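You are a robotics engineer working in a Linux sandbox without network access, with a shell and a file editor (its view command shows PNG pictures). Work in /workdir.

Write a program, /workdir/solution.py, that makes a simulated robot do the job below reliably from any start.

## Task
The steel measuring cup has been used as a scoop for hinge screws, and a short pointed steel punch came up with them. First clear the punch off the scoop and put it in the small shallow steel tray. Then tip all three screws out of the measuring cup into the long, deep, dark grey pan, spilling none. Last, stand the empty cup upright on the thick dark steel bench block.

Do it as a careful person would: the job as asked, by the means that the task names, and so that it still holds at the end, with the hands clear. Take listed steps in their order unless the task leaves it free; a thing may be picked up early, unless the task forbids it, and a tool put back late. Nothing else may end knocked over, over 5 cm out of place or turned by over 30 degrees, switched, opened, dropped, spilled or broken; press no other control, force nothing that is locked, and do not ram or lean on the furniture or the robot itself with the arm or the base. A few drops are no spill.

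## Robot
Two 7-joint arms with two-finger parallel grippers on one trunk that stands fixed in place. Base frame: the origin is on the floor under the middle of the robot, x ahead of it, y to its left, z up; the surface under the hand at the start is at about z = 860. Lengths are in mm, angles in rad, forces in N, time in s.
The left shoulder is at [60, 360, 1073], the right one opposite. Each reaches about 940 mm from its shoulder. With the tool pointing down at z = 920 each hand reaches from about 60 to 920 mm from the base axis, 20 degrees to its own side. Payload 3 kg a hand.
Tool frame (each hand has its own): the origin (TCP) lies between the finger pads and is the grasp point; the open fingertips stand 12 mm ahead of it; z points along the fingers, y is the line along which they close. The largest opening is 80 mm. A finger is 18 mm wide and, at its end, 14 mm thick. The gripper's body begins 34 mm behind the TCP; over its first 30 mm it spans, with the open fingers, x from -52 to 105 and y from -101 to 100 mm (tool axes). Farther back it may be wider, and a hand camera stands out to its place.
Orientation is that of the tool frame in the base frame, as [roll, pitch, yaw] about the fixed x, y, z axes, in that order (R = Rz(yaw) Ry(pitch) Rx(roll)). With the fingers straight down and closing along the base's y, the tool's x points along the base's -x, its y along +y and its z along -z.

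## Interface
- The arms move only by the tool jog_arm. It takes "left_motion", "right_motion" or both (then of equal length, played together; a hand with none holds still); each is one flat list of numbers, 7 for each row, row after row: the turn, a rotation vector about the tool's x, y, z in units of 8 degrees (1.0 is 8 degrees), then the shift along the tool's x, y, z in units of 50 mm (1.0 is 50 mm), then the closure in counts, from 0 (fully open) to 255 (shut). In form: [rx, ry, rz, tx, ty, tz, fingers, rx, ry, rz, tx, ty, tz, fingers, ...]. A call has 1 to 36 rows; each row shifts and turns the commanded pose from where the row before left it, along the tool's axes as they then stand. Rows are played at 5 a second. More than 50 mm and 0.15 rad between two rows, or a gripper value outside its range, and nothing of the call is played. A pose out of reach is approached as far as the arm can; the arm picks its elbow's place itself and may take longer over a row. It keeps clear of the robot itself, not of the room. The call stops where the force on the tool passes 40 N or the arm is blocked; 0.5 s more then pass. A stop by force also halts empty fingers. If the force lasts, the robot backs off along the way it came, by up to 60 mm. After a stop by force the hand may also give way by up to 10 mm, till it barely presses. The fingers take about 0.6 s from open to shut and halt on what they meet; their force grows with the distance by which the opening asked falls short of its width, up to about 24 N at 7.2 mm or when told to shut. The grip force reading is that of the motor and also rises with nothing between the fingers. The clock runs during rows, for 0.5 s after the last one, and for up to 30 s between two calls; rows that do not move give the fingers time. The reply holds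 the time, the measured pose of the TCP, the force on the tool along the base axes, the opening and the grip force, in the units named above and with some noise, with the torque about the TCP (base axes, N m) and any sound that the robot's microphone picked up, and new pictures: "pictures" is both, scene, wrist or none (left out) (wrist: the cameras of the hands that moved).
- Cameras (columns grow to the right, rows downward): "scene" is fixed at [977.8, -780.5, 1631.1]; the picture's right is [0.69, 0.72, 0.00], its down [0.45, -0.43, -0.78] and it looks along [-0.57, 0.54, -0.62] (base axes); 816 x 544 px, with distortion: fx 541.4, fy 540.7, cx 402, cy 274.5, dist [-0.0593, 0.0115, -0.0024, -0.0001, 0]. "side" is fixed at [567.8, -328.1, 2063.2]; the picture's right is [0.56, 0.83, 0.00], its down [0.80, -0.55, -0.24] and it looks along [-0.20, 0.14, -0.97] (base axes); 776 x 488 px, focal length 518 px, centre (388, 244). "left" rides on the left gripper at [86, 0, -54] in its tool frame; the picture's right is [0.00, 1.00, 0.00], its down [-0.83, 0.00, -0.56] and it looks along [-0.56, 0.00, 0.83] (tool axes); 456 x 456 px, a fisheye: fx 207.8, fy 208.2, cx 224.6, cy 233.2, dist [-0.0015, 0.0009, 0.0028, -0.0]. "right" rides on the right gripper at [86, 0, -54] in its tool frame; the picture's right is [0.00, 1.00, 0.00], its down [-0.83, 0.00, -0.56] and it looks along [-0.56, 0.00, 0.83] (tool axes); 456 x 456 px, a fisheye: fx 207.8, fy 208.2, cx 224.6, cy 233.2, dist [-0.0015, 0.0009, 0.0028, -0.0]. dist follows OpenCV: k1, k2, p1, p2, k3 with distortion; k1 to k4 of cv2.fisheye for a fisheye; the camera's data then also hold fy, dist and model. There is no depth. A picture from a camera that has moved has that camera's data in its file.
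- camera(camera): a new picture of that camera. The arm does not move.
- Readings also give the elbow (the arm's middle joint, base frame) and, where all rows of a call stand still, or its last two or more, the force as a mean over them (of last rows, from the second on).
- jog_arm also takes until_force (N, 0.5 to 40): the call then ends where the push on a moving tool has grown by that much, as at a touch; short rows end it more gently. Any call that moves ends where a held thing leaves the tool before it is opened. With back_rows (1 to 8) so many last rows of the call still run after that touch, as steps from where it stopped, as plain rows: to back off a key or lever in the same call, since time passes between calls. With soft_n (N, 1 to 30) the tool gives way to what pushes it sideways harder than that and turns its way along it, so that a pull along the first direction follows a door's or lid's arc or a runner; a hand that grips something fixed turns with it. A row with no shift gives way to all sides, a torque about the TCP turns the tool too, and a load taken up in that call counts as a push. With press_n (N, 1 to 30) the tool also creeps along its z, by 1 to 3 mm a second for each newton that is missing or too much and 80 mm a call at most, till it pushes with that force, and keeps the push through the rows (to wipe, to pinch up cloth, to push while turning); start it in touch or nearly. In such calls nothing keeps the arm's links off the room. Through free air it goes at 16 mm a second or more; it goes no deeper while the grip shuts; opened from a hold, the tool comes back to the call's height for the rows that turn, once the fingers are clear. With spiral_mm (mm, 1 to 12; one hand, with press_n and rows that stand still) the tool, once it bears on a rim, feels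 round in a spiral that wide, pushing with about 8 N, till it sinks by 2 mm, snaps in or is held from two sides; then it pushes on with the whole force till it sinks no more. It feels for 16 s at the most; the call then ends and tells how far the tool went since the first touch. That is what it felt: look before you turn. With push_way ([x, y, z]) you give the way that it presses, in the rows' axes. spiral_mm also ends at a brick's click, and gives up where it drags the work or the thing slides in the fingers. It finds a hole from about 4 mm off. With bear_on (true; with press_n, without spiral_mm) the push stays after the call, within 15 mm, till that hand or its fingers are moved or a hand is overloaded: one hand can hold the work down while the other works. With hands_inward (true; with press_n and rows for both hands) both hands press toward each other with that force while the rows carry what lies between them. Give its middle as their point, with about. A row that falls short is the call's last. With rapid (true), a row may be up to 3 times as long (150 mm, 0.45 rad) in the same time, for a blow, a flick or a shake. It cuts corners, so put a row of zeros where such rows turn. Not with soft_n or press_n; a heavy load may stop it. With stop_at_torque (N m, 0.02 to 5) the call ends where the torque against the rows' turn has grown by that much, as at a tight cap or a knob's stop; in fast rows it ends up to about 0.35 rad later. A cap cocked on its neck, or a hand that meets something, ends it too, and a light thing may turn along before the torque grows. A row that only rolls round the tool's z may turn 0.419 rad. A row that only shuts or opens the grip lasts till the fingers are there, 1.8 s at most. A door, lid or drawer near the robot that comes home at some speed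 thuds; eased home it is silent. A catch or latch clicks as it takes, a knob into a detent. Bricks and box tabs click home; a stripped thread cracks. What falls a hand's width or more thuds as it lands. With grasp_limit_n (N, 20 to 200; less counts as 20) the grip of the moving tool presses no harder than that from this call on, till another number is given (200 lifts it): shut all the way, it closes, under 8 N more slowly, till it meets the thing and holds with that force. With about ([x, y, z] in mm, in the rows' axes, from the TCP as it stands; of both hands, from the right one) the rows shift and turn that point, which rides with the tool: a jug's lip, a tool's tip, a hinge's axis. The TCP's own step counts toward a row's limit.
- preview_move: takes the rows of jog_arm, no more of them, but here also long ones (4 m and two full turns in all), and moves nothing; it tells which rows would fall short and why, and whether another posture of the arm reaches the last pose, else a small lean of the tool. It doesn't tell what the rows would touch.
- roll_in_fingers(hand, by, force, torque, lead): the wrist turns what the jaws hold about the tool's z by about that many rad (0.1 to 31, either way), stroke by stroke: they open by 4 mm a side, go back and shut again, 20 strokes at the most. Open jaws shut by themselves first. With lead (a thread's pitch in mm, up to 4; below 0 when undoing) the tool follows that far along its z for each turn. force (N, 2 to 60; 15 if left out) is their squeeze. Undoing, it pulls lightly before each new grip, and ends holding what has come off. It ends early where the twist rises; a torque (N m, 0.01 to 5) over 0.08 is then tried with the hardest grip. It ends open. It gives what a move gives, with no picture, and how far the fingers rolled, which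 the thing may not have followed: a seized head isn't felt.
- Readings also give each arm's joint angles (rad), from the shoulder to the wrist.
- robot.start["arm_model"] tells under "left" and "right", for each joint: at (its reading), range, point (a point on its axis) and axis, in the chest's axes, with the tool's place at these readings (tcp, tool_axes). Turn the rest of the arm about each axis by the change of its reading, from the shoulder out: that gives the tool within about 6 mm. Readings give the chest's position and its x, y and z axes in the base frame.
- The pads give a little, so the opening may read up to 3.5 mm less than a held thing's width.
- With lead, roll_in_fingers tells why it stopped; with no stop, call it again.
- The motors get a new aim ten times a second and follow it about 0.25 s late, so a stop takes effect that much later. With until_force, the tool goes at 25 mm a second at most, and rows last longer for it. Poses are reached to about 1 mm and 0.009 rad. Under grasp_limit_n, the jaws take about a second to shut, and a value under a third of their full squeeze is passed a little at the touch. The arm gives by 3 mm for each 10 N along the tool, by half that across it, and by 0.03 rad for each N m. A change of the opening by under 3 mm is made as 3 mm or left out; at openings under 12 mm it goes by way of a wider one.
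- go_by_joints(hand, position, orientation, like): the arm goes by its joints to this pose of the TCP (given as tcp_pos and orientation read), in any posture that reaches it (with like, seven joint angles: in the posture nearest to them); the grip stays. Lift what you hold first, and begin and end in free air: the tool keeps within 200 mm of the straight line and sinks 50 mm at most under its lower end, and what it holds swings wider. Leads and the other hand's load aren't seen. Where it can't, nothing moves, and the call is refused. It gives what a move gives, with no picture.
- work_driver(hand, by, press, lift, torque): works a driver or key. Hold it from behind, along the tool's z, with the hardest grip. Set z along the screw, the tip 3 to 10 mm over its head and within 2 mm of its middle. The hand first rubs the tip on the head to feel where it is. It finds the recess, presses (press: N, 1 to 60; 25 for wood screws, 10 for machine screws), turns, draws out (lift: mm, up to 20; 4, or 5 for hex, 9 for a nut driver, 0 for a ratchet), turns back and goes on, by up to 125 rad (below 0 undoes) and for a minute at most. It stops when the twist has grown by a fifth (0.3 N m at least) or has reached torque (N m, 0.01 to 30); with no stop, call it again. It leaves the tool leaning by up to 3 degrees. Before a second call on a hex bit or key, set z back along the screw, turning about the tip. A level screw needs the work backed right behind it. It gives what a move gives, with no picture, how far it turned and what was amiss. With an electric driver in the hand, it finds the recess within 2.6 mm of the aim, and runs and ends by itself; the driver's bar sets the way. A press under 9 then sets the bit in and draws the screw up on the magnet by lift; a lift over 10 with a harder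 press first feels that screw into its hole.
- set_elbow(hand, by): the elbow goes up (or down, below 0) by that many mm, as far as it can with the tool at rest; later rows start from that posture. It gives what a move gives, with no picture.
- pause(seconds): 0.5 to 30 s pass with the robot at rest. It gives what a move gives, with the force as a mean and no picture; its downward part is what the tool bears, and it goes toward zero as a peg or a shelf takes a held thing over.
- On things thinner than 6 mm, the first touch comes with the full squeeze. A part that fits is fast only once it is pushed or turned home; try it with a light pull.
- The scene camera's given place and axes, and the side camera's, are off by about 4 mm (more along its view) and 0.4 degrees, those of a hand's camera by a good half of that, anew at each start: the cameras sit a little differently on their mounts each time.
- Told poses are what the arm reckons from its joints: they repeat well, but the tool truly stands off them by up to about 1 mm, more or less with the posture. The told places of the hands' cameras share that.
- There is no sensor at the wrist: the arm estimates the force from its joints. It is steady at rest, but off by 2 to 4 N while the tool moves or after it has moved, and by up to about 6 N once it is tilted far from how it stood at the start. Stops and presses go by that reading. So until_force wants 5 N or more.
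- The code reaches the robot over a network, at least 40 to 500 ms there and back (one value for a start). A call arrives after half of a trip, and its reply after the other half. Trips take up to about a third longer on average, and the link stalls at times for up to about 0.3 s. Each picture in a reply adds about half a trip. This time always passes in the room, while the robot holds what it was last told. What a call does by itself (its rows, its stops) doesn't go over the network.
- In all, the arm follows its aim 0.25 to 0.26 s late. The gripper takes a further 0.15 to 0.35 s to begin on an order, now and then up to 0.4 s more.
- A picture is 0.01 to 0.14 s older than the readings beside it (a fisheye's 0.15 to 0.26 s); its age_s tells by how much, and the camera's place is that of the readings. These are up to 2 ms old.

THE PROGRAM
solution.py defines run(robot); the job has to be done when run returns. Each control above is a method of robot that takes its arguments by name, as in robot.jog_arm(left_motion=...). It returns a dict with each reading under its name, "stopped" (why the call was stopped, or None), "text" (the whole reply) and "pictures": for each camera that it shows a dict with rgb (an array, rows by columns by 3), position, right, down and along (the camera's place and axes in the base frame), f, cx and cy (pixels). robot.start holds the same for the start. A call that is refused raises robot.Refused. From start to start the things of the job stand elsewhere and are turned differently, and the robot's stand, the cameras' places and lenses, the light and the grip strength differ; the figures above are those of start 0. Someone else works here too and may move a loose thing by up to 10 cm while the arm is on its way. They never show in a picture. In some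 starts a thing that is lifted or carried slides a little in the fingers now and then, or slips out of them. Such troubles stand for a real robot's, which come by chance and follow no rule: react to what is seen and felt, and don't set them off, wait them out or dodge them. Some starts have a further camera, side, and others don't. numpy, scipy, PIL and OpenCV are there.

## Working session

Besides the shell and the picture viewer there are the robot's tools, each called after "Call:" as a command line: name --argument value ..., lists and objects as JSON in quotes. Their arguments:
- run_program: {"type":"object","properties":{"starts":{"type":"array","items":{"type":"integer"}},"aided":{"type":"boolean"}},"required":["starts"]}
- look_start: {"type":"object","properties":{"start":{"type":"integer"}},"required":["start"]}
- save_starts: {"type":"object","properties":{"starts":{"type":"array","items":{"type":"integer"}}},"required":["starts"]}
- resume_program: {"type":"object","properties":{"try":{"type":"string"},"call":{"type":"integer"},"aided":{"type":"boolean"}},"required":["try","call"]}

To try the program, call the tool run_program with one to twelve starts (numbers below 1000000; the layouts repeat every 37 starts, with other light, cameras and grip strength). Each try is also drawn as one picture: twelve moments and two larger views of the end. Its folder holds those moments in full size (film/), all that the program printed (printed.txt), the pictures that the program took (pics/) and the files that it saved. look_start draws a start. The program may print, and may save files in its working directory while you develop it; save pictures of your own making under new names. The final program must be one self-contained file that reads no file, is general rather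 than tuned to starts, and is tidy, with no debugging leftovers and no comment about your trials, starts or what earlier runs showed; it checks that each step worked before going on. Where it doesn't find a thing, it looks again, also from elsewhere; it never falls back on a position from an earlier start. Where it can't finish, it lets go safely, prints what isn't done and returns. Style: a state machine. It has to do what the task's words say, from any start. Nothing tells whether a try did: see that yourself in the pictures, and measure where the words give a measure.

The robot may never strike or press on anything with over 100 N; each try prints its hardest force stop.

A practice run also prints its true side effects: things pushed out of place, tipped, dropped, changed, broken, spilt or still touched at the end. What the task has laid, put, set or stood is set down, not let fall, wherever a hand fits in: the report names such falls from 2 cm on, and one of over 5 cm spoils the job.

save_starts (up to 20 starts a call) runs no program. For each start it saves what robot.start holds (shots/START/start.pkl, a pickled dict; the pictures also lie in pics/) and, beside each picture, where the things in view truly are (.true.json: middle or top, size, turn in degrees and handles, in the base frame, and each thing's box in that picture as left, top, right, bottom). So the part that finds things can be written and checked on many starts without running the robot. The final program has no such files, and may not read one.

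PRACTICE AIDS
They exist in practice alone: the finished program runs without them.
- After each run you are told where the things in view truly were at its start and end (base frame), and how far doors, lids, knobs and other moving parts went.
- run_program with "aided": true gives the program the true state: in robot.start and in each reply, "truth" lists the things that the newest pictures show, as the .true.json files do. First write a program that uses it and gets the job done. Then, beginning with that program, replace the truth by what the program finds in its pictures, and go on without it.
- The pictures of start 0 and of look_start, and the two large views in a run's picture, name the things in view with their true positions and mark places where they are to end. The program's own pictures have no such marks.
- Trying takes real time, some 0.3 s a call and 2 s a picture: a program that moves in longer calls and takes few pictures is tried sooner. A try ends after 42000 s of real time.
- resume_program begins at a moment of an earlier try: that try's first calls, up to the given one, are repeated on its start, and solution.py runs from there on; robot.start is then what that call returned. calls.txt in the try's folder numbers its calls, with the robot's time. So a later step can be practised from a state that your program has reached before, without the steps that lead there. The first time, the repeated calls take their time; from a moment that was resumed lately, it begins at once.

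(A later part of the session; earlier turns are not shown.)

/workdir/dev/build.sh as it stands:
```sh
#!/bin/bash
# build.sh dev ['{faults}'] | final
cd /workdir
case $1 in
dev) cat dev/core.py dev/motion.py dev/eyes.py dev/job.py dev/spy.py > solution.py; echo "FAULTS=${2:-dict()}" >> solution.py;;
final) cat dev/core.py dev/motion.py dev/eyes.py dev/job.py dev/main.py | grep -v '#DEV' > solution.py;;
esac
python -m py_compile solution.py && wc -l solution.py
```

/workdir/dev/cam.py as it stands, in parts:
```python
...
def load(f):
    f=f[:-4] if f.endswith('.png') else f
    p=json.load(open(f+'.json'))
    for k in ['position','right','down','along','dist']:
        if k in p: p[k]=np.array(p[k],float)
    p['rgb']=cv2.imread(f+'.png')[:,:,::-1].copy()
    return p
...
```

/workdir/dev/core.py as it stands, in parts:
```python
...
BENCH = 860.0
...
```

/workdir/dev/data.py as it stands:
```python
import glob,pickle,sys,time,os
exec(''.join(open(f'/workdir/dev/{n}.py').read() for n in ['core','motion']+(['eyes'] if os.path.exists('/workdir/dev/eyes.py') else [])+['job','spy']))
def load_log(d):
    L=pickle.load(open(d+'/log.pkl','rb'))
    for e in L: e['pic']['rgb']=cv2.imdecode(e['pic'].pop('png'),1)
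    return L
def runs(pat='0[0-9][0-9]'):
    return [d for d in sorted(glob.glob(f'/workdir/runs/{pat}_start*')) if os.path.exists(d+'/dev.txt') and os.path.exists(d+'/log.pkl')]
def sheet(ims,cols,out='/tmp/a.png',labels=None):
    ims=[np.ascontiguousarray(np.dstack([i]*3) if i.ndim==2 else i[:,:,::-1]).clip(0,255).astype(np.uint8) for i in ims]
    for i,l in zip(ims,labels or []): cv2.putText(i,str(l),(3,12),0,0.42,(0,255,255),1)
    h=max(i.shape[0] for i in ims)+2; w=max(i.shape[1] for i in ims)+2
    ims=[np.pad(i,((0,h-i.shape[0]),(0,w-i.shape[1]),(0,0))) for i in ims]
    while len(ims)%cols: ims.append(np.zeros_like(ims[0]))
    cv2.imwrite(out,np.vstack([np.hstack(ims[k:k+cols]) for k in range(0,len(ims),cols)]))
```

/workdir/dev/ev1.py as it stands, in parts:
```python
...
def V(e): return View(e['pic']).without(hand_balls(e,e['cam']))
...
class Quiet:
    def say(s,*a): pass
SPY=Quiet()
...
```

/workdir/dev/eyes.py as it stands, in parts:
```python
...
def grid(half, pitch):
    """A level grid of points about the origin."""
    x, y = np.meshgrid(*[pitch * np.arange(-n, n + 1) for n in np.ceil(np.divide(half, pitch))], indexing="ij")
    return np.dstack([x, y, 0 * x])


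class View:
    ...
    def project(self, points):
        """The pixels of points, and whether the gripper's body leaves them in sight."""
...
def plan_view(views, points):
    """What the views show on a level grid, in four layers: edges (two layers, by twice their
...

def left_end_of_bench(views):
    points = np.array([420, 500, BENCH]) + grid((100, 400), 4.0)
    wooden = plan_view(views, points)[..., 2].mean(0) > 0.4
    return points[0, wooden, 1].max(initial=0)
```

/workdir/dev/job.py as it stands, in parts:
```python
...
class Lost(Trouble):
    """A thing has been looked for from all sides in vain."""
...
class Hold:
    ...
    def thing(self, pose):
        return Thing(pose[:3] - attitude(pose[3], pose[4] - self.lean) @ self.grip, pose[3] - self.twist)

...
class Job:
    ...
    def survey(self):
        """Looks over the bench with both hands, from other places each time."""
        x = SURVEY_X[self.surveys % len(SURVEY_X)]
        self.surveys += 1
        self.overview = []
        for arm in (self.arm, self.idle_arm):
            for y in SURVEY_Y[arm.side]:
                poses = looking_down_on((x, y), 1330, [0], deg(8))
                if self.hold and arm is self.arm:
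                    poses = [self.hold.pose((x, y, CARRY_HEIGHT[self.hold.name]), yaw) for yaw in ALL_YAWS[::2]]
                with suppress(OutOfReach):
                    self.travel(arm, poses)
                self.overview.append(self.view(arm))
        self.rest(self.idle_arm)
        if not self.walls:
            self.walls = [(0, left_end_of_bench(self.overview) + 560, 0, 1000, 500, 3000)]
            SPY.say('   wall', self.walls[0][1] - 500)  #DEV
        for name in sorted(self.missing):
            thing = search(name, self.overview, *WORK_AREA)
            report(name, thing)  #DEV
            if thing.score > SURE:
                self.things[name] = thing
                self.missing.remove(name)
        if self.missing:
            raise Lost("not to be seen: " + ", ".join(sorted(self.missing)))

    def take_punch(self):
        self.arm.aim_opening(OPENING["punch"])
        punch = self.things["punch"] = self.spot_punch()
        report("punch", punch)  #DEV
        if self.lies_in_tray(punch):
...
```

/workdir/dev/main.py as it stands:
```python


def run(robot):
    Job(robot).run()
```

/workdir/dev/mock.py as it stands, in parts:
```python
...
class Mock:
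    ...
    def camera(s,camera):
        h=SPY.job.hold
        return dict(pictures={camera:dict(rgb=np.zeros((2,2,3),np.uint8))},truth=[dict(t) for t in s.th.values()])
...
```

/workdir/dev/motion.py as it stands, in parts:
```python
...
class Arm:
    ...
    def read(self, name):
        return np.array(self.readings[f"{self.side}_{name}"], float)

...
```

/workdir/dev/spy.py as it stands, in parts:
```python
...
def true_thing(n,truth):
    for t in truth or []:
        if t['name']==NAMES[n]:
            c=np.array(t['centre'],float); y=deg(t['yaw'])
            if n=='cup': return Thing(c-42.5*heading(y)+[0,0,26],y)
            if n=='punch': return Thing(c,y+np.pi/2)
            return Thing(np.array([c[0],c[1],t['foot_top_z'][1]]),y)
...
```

View /workdir/runs/020_start1002/film.png

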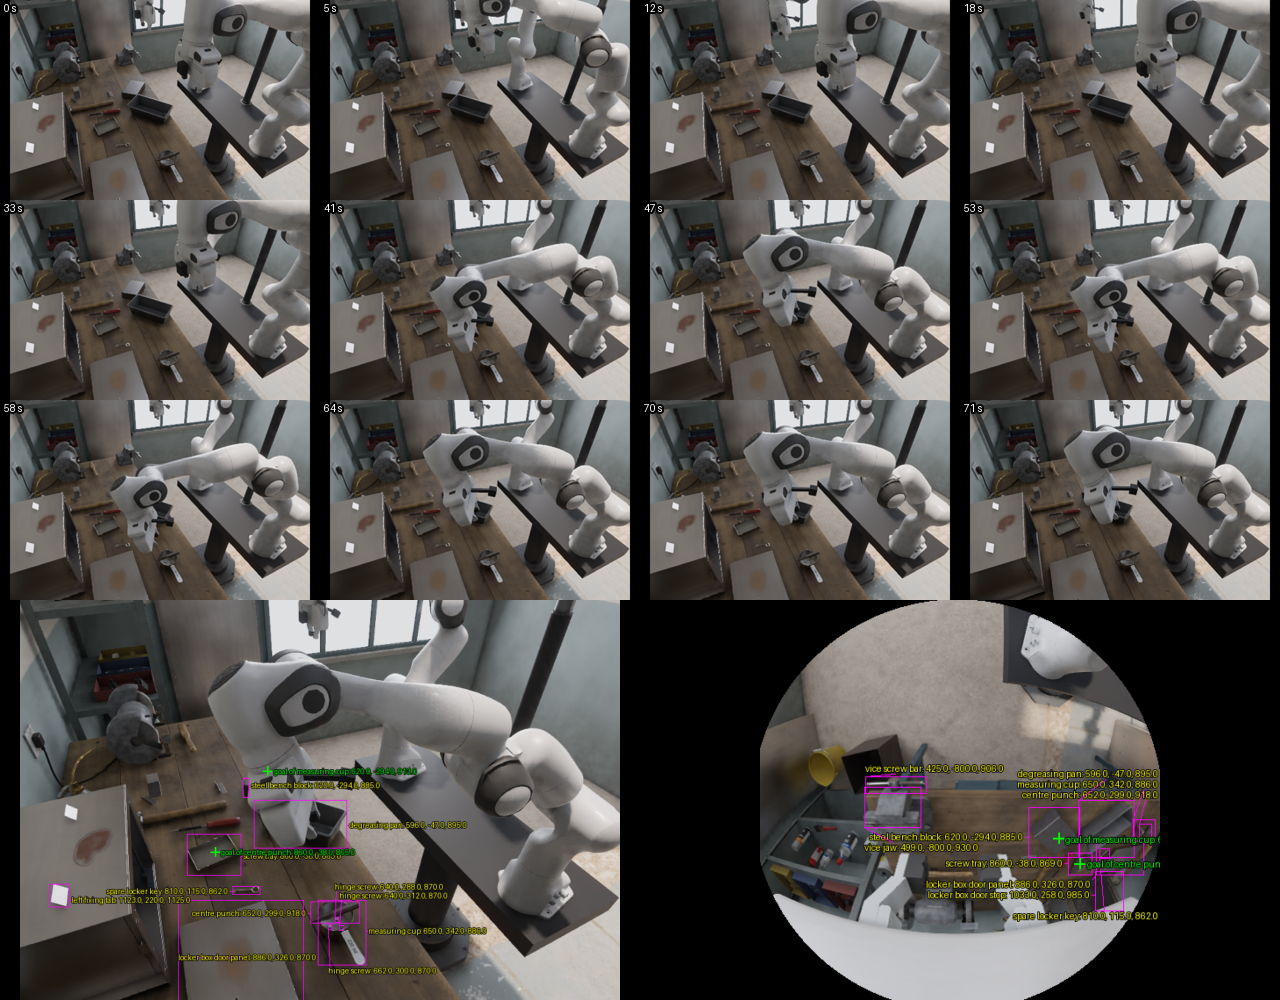

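Call:
run_program --starts '[1002]' --aided true

```text
start 1002: the program ran to its end; ended at 61 s after 39 calls; force stops 0; side effects: none; picture: runs/021_start1002/film.png
truly, at the start (base frame, mm): centre punch middle [652.0, 299.0, 918.0], turned -91.0 degrees; screw tray middle [860.0, -38.0, 869.0], turned 9.0 degrees; measuring cup middle [650.0, 342.0, 886.0], turned 90.0 degrees; degreasing pan middle [596.0, -47.0, 895.0], turned -50.0 degrees; hinge screw middle [640.0, 312.0, 870.0], turned -90.0 degrees; hinge screw middle [640.0, 288.0, 870.0], turned -90.0 degrees; hinge screw middle [662.0, 300.0, 870.0], turned -90.0 degrees; steel bench block middle [620.0, -294.0, 885.0], turned -129.0 degrees
truly, at the end (base frame, mm): centre punch middle [652.0, 299.0, 918.0], turned -91.0 degrees; screw tray middle [860.0, -38.0, 869.0], turned 9.0 degrees; measuring cup middle [650.0, 342.0, 886.0], turned 90.0 degrees; degreasing pan middle [596.0, -47.0, 895.0], turned -50.0 degrees; hinge screw middle [640.0, 312.0, 870.0], turned -90.0 degrees; hinge screw middle [640.0, 288.0, 870.0], turned -90.0 degrees; hinge screw middle [662.0, 300.0, 870.0], turned -90.0 degrees; steel bench block middle [620.0, -294.0, 885.0], turned -129.0 degrees; spare locker key middle [810.0, 115.0, 862.0], turned -20.0 degrees; locker box door panel middle [886.0, 326.0, 870.0], turned -92.0 degrees; locker box door stop middle [1033.0, 258.0, 985.0], turned to 40.0 degrees (shut -45.0, open 60.0); vice screw bar middle [425.0, -800.0, 906.0], turned to 0.0 degrees (shut 0.0, open 200.0); vice jaw middle [499.0, -800.0, 930.0], slid to 0.0 (shut 0.0, open 80.0); left fixing tab middle [1123.0, 220.0, 1125.0], turned to 50.0 degrees (shut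 0.0, open 60.0)
truly, parts that move: vice screw bar turns from 0 (shut) to 200 (open) degrees: 0 at the start, 0 to 0 on the way, 0 at the end; vice jaw slides from 0 (shut) to 80 (open) mm: 0 at the start, 0 to 0 on the way, 0 at the end; left bench drawer slides from 0 (shut) to 320 (open) mm: 0 at the start, 0 to 0 on the way, 0 at the end; locker box door stop turns from -45 (shut) to 60 (open) degrees: 40 at the start, 40 to 40 on the way, 40 at the end; middle bench drawer slides from 0 (shut) to 320 (open) mm: 0 at the start, 0 to 0 on the way, 0 at the end; left fixing tab turns from 0 (shut) to 60 (open) degrees: 50 at the start, 50 to 50 on the way, 50 at the end
TAKE_PUNCH: the left arm has no way there
TAKE_PUNCH: the right arm has no way there
TAKE_PUNCH: the left arm has no way there
TAKE_PUNCH: the right arm has no way there
TAKE_PUNCH: the left arm has no way there
TAKE_PUNCH: the right arm has no way there
TAKE_PUNCH: the left arm has no way there
TAKE_PUNCH: the right arm has no way there
TAKE_PUNCH: the left arm has no way there
TAKE_PUNCH: the right arm has no way there
TAKE_PUNCH: the left arm has no way there
Not done: put the punch in the tray; tip all the screws into the pan; stand the cup on the block; see that the screws lie in the pan
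```

```bash
cd /workdir && cut -c1-200 runs/021_start1002/dev.txt | head -70; cat dev/ev1.py; ls -d runs/*start3 runs/*start40 2>/dev/null
```

```text
   0.0 SURVEY
   0.0    plan left  cost 13.6 rank 13.6 [ 0.  0.  0.  0.  0.  0.  0. 13.] [-0. -0.  0.  0.] 8.0
  21.5    wall 60.0
  21.5    err block [-4. -2.  0.] 0 score 0.92
  21.5    err cup [-1.  -3.5  0. ] 0 score 0.72
  21.5    err pan [ 3. -2.  0.] 0 score 1.00
  21.5    err tray [-6. -3.  0.] 0 score 0.91
  21.5 TAKE_PUNCH
  37.8       track cup stay 0.80 moved 0.80 d=0
  37.8    err cup [-1.  -1.5  0. ] -1 score 0.80
  41.9       punch fits cup 0.68
  41.9    err punch [-2.  0.  0.] 0 score 0.68
  41.9    ends [363.4 315.1]
  41.9    plan left  cost 2213.7 rank inf [   1.    0.    0.    1. 2204.    7.    0.    0.] [-30. -15.  -1. -25.] -33.0
  41.9    plan left  cost 2137.5 rank inf [   0.    0.    0.    0. 2135.    2.    0.    0.] [-30. -15.  -1.  -1.] 25.0
  41.9    TROUBLE the left arm has no way there
  41.9 CHANGE_ARMS
  41.9    plan left  cost 1415.0 rank inf [   1.    0.    0.    0. 1398.   16.    0.    0.] [-30.  30.  90.  90.] 0.0
  45.5 TAKE_PUNCH
  45.5    plan right  cost 28871.8 rank inf [    2.     0.     0.     0. 27050.  1743.     0.    77.] [ -0. 120. 240. 240.] 25.0
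  45.5    TROUBLE the right arm has no way there
  45.5 CHANGE_ARMS
  48.2 TAKE_PUNCH
  48.2    plan left  cost 90.1 rank inf [ 0. 50. 40.  0.  0.  0.  0.  0.] [-30. -30. 330. 330.] 25.0
  48.2    TROUBLE the left arm has no way there
  48.2 CHANGE_ARMS
  48.2    plan left  cost 2918.6 rank inf [   2.   50.   40.    0. 1596. 1231.    0.    0.] [-30. 225. 120. 120.] 0.0
  49.6 TAKE_PUNCH
  49.6    plan right  cost 28869.7 rank inf [    2.     0.     0.     0. 27050.  1743.     0.    75.] [  0. 120. 240. 240.] 25.0
  49.6    TROUBLE the right arm has no way there
  49.6 CHANGE_ARMS
  51.4 TAKE_PUNCH
  51.4    plan left  cost 90.1 rank inf [ 0. 50. 40.  0.  0.  0.  0.  0.] [-30. -30. 330. 330.] 25.0
  51.4    TROUBLE the left arm has no way there
  51.4 CHANGE_ARMS
  51.4    plan left  cost 2004.2 rank inf [   1.   50.   40.    0. 1799.  114.    0.    0.] [-30.  45. 120. 120.] 0.0
  53.0 TAKE_PUNCH
  53.0    plan right  cost 28869.9 rank inf [    2.     0.     0.     0. 27050.  1743.     0.    75.] [  0. 120. 240. 240.] 25.0
  53.0    TROUBLE the right arm has no way there
  53.0 CHANGE_ARMS
  54.9 TAKE_PUNCH
  54.9    plan left  cost 90.1 rank inf [ 0. 50. 40.  0.  0.  0.  0.  0.] [-30. -30. 330. 330.] 25.0
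  54.9    TROUBLE the left arm has no way there
  54.9 CHANGE_ARMS
  54.9    plan left  cost 2778.7 rank inf [   1.   50.   40.    0. 1703.  899.   52.   35.] [-30.  45. 120. 120.] 0.0
  56.1 TAKE_PUNCH
  56.1    plan right  cost 28864.7 rank inf [    2.     0.     0.     0. 27050.  1743.     0.    70.] [  0. 120. 240. 240.] 25.0
  56.1    TROUBLE the right arm has no way there
  56.1 CHANGE_ARMS
  57.9 TAKE_PUNCH
  57.9    plan left  cost 90.1 rank inf [ 0. 50. 40.  0.  0.  0.  0.  0.] [-30. -30. 330. 330.] 25.0
  57.9    TROUBLE the left arm has no way there
  57.9 CHANGE_ARMS
  57.9    plan left  cost 2778.0 rank inf [   1.   50.   40.    0. 1646.  897.  112.   32.] [-30.  45. 120. 120.] 0.0
  59.1 TAKE_PUNCH
  59.1    plan right  cost 28861.6 rank inf [    2.     0.     0.     0. 27050.  1743.     0.    67.] [ -0. 120. 240. 240.] 25.0
  59.1    TROUBLE the right arm has no way there
  59.1 CHANGE_ARMS
  59.1 TAKE_PUNCH
  59.1    plan left  cost 90.1 rank inf [ 0. 50. 40.  0.  0.  0.  0.  0.] [-30. -30. 330. 330.] 25.0
  59.1    TROUBLE the left arm has no way there
  59.1 FINISH
  59.1    plan left  cost 2687.5 rank inf [   1.   50.   40.    0. 1602.  895.   61.   38.] [-30.  45. 120. 120.] 0.0
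exec(open('/workdir/dev/data.py').read())
cv2.setNumThreads(1)
def hand_balls(e,side):
    rd=e['rd']; tcp=np.array(rd[side+'_tcp_pos']); R=Rotation.from_euler('xyz',rd[side+'_orientation']).as_matrix(); w=rd[side+'_opening']/2
    B=[tcp+np.vstack([corners((-12,12),(s*(w-4),s*(w+20)),(15,-12)),corners((-12,14),(s*(w/2+14),s*(w/2+50)),(-34,))])@R.T for s in(-1,1)]
    if e['hold'] and e['arm']==side:
        h=Hold(**e['hold']); yaw=math.atan2(-R[0,1],R[1,1]); pose=np.array([*tcp,yaw,math.atan2(-R[:,2]@heading(yaw),-R[2,2])])
        at=h.thing(pose).at; A=attitude(yaw,pose[4]-h.lean)
        if h.name=='cup': S=[np.array([43*heading(a) for a in ALL_YAWS]),corners((30,100),(-13,13),(0,))]
        else: S=[corners((-60,60),(-11,11),(-9,9))]
        B+=[at+p@A.T for p in S]
    return B
def V(e): return View(e['pic']).without(hand_balls(e,e['cam']))
def err(n,t,tt): 
    dy=np.degrees(wrap(t.yaw-tt.yaw)); 
    if n in SIZE: dy=(dy+90)%180-90
    return np.linalg.norm((t.at-tt.at)[:2]),dy
def overlay(v,n,t,tt,half,pitch=0.5):
    P=tt.at+grid((half,half),pitch)
    im=cv2.remap(v.camera['rgb'],np.float32(v.project(P)[0]),None,1).astype(float)
    im=255*(im/max(np.percentile(im,98),1)).clip(0,1)**0.7
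    w=v.sample(P)[2]; im[w<=0]*=(0.6,0.6,1)
    for th,col in((tt,(0,255,0)),(t,(255,0,0))):
        if th is None: continue
        m=(abs(outline_distance(n,th.to_own(P)))<pitch*0.55)&((np.indices(P.shape[:2]).sum(0)//3)%2==0); im[m]=col
    return im
class Quiet:
    def say(s,*a): pass
SPY=Quiet()
CUPBALL=39
def shield(n,t):
    if n=='cup': c=corners((-44,128),(-44,44),(0,-52))
    elif n=='punch': c=corners((-60,60),(-10,10),(-8,8))
    else: c=corners((-SIZE[n][0]/2-5,SIZE[n][0]/2+5),(-SIZE[n][1]/2-5,SIZE[n][1]/2+5),(0,-SIZE[n][2]))
    return t.at+c@attitude(t.yaw,0).T
def best_view(vs,p): return max(vs,key=lambda v:v.sample(p+np.zeros((5,5,3)))[2][2,2])
runs/007_start3
runs/008_start3
```

```bash
cd /workdir && cat dev/data.py; cat runs/020_start1002/pics/004_left.json; cat > /tmp/w1.py <<'E'
exec(open('/workdir/dev/ev1.py').read())
import glob,os
seen=set(); ims=[]
for d in sorted(glob.glob('/workdir/runs/*/log.pkl'),reverse=True):
    n=int(d.split('start')[-1].split('/')[0])
    if n in seen: continue
    L=pickle.load(open(d,'rb'))
    S=[e for e in L if e['tag']=='SURVEY'][:4]
    if len(S)<4: continue
    seen.add(n)
    for e in S: e['pic']['rgb']=cv2.imdecode(e['pic']['png'],1)
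    cup=true_thing('cup',[t for e in L[:8] for t in (e['truth'] or [])])
    vs=[V(e) for e in S]
    print(n,n%37,cup.at,left_end_of_bench(vs)-cup.at[1])
E
python /tmp/w1.py
```

```text
import glob,pickle,sys,time,os
exec(''.join(open(f'/workdir/dev/{n}.py').read() for n in ['core','motion']+(['eyes'] if os.path.exists('/workdir/dev/eyes.py') else [])+['job','spy']))
def load_log(d):
    L=pickle.load(open(d+'/log.pkl','rb'))
    for e in L: e['pic']['rgb']=cv2.imdecode(e['pic'].pop('png'),1)
    return L
def runs(pat='0[0-9][0-9]'):
    return [d for d in sorted(glob.glob(f'/workdir/runs/{pat}_start*')) if os.path.exists(d+'/dev.txt') and os.path.exists(d+'/log.pkl')]
def sheet(ims,cols,out='/tmp/a.png',labels=None):
    ims=[np.ascontiguousarray(np.dstack([i]*3) if i.ndim==2 else i[:,:,::-1]).clip(0,255).astype(np.uint8) for i in ims]
    for i,l in zip(ims,labels or []): cv2.putText(i,str(l),(3,12),0,0.42,(0,255,255),1)
    h=max(i.shape[0] for i in ims)+2; w=max(i.shape[1] for i in ims)+2
    ims=[np.pad(i,((0,h-i.shape[0]),(0,w-i.shape[1]),(0,0))) for i in ims]
    while len(ims)%cols: ims.append(np.zeros_like(ims[0]))
    cv2.imwrite(out,np.vstack([np.hstack(ims[k:k+cols]) for k in range(0,len(ims),cols)]))
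{"position": [471.5, -1.1, 1330.1], "right": [0.0029, 1.0, 0.0015], "down": [0.8962, -0.0032, 0.4438], "along": [0.4438, 0.0, -0.8962], "f": 207.8, "cx": 224.6, "cy": 233.2, "fy": 208.2, "dist": [-0.0015, 0.0009, 0.0028, -0.0], "model": "fisheye", "age_s": 0.206}1002 3 [650.  299.5 912. ] -299.5
28 28 [400.  299.5 912. ] 368.5
24 24 [450.   99.5 912. ] 368.5
23 23 [350.  299.5 912. ] 368.5
7 7 [450.  249.5 912. ] 366.5
33 33 [400.  299.5 912. ] 368.5
19 19 [400.  299.5 912. ] 364.5
61 24 [450.   99.5 912. ] 364.5
53 16 [450.  199.5 912. ] 356.5
36 36 [400.  249.5 912. ] 370.5
35 35 [350.  249.5 912. ] 366.5
34 34 [450.  199.5 912. ] 368.5
32 32 [400.  299.5 912. ] 368.5
31 31 [400.  299.5 912. ] 368.5
30 30 [400.  249.5 912. ] 366.5
29 29 [450.  249.5 912. ] 362.5
27 27 [350.  299.5 912. ] 372.5
26 26 [350.  299.5 912. ] 364.5
13 13 [450.  249.5 912. ] 366.5
12 12 [400.  249.5 912. ] 366.5
11 11 [400.  249.5 912. ] 366.5
10 10 [350.  299.5 912. ] 368.5
9 9 [400.  249.5 912. ] 366.5
8 8 [450.  299.5 912. ] 368.5
5 5 [450.  299.5 912. ] 368.5
21 21 [400.  299.5 912. ] 360.5
20 20 [400.  249.5 912. ] 366.5
18 18 [400.  299.5 912. ] 364.5
17 17 [400.  249.5 912. ] 362.5
16 16 [450.  199.5 912. ] 364.5
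51 14 [400.  249.5 912. ] 366.5
50 13 [450.  249.5 912. ] 370.5
49 12 [400.  249.5 912. ] 362.5
48 11 [400.  249.5 912. ] 358.5
47 10 [350.  299.5 912. ] 372.5
46 9 [400.  249.5 912. ] 370.5
45 8 [450.  299.5 912. ] 368.5
44 7 [450.  249.5 912. ] 362.5
42 5 [450.  299.5 912. ] 364.5
41 4 [400.  249.5 912. ] 370.5
2 2 [550.  399.5 912. ] 360.5
1 1 [450.  249.5 912. ] 366.5
6 6 [400.  199.5 912. ] 360.5
3 3 [650.  299.5 912. ] -299.5
25 25 [350.  249.5 912. ] 370.5
22 22 [600.  349.5 912. ] 362.5
15 15 [400.  249.5 912. ] 366.5
```

```bash
cd /workdir && python - <<'E'
def sub(path, a, b):
    s=open(path).read()
    assert s.count(a)==1,(path,a,s.count(a))
    open(path,'w').write(s.replace(a,b))
sub('dev/eyes.py','''def left_end_of_bench(views):
    points = np.array([420, 500, BENCH]) + grid((100, 400), 4.0)
    wooden = plan_view(views, points)[..., 2].mean(0) > 0.4
    return points[0, wooden, 1].max(initial=0)
''','''def left_end_of_bench(views, thing):
    """How far the wood goes to the left from a thing that stands on it."""
    points = np.array([thing.at[0], thing.at[1] + 400, BENCH]) + grid((80, 400), 4.0)
    wooden = plan_view(views, points)[..., 2].mean(0) > 0.4
    return points[0, wooden, 1].max(initial=thing.at[1])
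''')
sub('dev/job.py','''        if not self.walls:
            self.walls = [(0, left_end_of_bench(self.overview) + 560, 0, 1000, 500, 3000)]
            SPY.say('   wall', self.walls[0][1] - 500)  #DEV
''','')
sub('dev/job.py','''            raise Lost("not to be seen: " + ", ".join(sorted(self.missing)))
''','''            raise Lost("not to be seen: " + ", ".join(sorted(self.missing)))
        if not self.walls:
            leftmost = max(self.things.values(), key=lambda thing: thing.at[1])
            self.walls = [(0, left_end_of_bench(self.overview, leftmost) + 560, 0, 1000, 500, 3000)]
            SPY.say('   wall', self.walls[0][1] - 500)  #DEV
''')
E
cat > /tmp/w1.py <<'E'
exec(open('/workdir/dev/ev1.py').read())
import glob,os
seen=set(); out=[]
for d in sorted(glob.glob('/workdir/runs/*/log.pkl'),reverse=True):
    n=int(d.split('start')[-1].split('/')[0])
    if n in seen: continue
    L=pickle.load(open(d,'rb'))
    S=[e for e in L if e['tag']=='SURVEY'][:4]
    if len(S)<4: continue
    seen.add(n)
    for e in S: e['pic']['rgb']=cv2.imdecode(e['pic']['png'],1)
    cup=true_thing('cup',[t for e in L[:8] for t in (e['truth'] or [])])
    vs=[V(e) for e in S]
    out.append((n,round(left_end_of_bench(vs,cup)-cup.at[1])))
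print(out)
E
python /tmp/w1.py; dev/build.sh dev
```

```text
[(1002, 360), (28, 368), (24, 368), (23, 368), (7, 364), (33, 368), (19, 364), (61, 368), (53, 356), (36, 372), (35, 364), (34, 368), (32, 368), (31, 372), (30, 364), (29, 364), (27, 368), (26, 364), (13, 368), (12, 364), (11, 364), (10, 368), (9, 364), (8, 368), (5, 368), (21, 360), (20, 368), (18, 364), (17, 364), (16, 368), (51, 364), (50, 372), (49, 364), (48, 360), (47, 372), (46, 372), (45, 372), (44, 364), (42, 364), (41, 368), (2, 368), (1, 368), (6, 360), (3, 664), (25, 368), (22, 632), (15, 364)]
1226 solution.py
```

```bash
cd /workdir && cat > /tmp/w2.py <<'E'
exec(open('/workdir/dev/ev1.py').read())
import glob,os
ims=[];lab=[]
for n in (3,22,1002,2,24,6):
    d=sorted(glob.glob(f'/workdir/runs/*_start{n}/log.pkl'))[-1]
    L=pickle.load(open(d,'rb'))
    S=[e for e in L if e['tag']=='SURVEY'][:4]
    for e in S: e['pic']['rgb']=cv2.imdecode(e['pic']['png'],1)
    cup=true_thing('cup',[t for e in L[:8] for t in (e['truth'] or [])])
    vs=[V(e) for e in S]
    P=np.array([cup.at[0],cup.at[1]+400,BENCH])+grid((200,400),2.0)
    im=cv2.remap(vs[1].camera['rgb'],np.float32(vs[1].project(P)[0]),None,1)
    w=plan_view(vs,P)[...,2]
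    ims+=[im,(w+1)*127]; lab+=[n,'']
    pts = np.array([cup.at[0], cup.at[1] + 400, BENCH]) + grid((80, 400), 4.0)
    print(n,np.round(plan_view(vs, pts)[..., 2].mean(0)[::5],1))
sheet(ims,2,labels=lab)
E
python /tmp/w2.py
```

```text
3 [ 0.5  0.4  0.4  0.6  0.6  0.7  0.7  0.8  0.8  0.9  1.   1.   1.   1.   1.   1.   1.   1.   0.6 -0.5 -0.4 -0.4 -0.4 -0.3 -0.2 -0.   0.1  0.3  0.4  0.5  0.5  0.5  0.5  0.4  0.4  0.3  0.3  0.2  0.2
  0.1  0.1]
22 [ 0.1  0.1  0.2  0.5  0.6  0.7  0.7  0.8  0.9  0.9  1.   1.   1.   1.   1.   1.   1.   1.   0.9  0.1 -0.2 -0.3 -0.2 -0.2 -0.1 -0.   0.1  0.2  0.3  0.4  0.4  0.4  0.4  0.4  0.3  0.3  0.2  0.2  0.1
  0.   0. ]
1002 [ 0.4  0.4  0.5  0.6  0.6  0.7  0.7  0.8  0.9  0.9  1.   1.   1.   1.   1.   1.   1.   1.   0.6 -0.4 -0.4 -0.4 -0.4 -0.3 -0.2 -0.1  0.   0.1  0.2  0.3  0.3  0.3  0.3  0.3  0.3  0.2  0.2  0.2  0.1
  0.1  0. ]
2 [ 0.4  0.3  0.3  0.5  0.6  0.6  0.7  0.7  0.9  0.9  1.   1.   1.   1.   1.   1.   1.   1.   0.7  0.  -0.1 -0.1 -0.1 -0.1 -0.1  0.   0.1  0.2  0.3  0.3  0.3  0.3  0.3  0.2  0.2  0.1  0.   0.   0.
  0.   0. ]
24 [ 0.2  0.2  0.3  0.4  0.5  0.5  0.6  0.7  0.8  0.9  1.   1.   1.   1.   1.   1.   1.   1.   0.9 -0.1 -0.1 -0.1 -0.2 -0.2 -0.1 -0.1 -0.   0.   0.   0.1  0.2  0.2  0.2  0.2  0.1  0.1  0.  -0.   0.
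  0.1  0. ]
6 [ 0.1  0.1  0.3  0.5  0.5  0.6  0.6  0.8  0.9  0.9  1.   1.   1.   1.   1.   1.   1.   1.   0.6 -0.2 -0.3 -0.2 -0.3 -0.3 -0.3 -0.2 -0.1 -0.   0.   0.1  0.1  0.   0.  -0.1 -0.  -0.1 -0.  -0.1 -0.2
 -0.2 -0.2]
```

View /tmp/a.png

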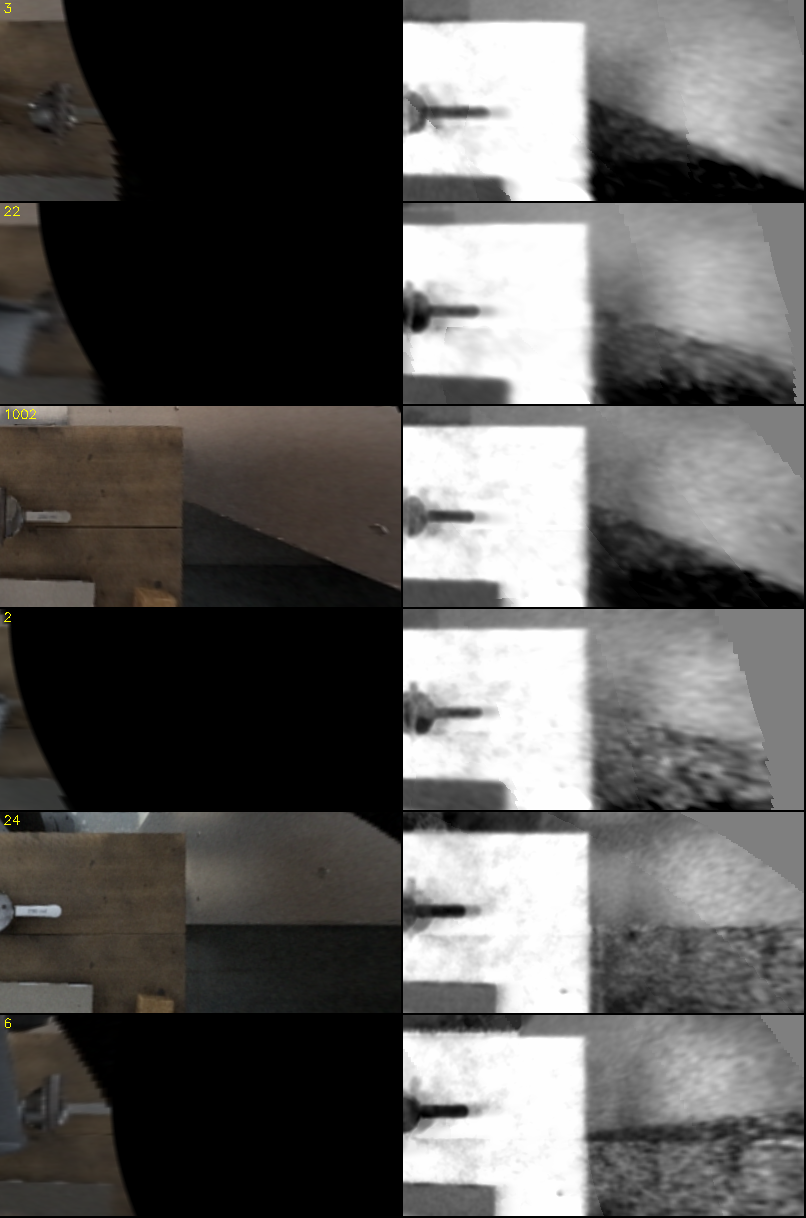

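```bash
cd /workdir && sed -i 's/wooden = plan_view(views, points)\[..., 2\].mean(0) > 0.4/wooden = plan_view(views, points)[..., 2].mean(0) > 0.75/' dev/eyes.py && grep -n "wooden" dev/eyes.py && python /tmp/w1.py; dev/build.sh dev
```

```text
230:    wooden = plan_view(views, points)[..., 2].mean(0) > 0.75
231:    return points[0, wooden, 1].max(initial=thing.at[1])
[(1002, 352), (28, 360), (24, 364), (23, 360), (7, 356), (33, 364), (19, 360), (61, 360), (53, 348), (36, 364), (35, 360), (34, 360), (32, 364), (31, 364), (30, 360), (29, 356), (27, 364), (26, 360), (13, 360), (12, 356), (11, 356), (10, 360), (9, 360), (8, 364), (5, 360), (21, 356), (20, 360), (18, 360), (17, 356), (16, 360), (51, 360), (50, 364), (49, 356), (48, 352), (47, 364), (46, 364), (45, 364), (44, 360), (42, 356), (41, 364), (2, 356), (1, 360), (6, 356), (3, 356), (25, 360), (22, 364), (15, 360)]
1226 solution.py
```

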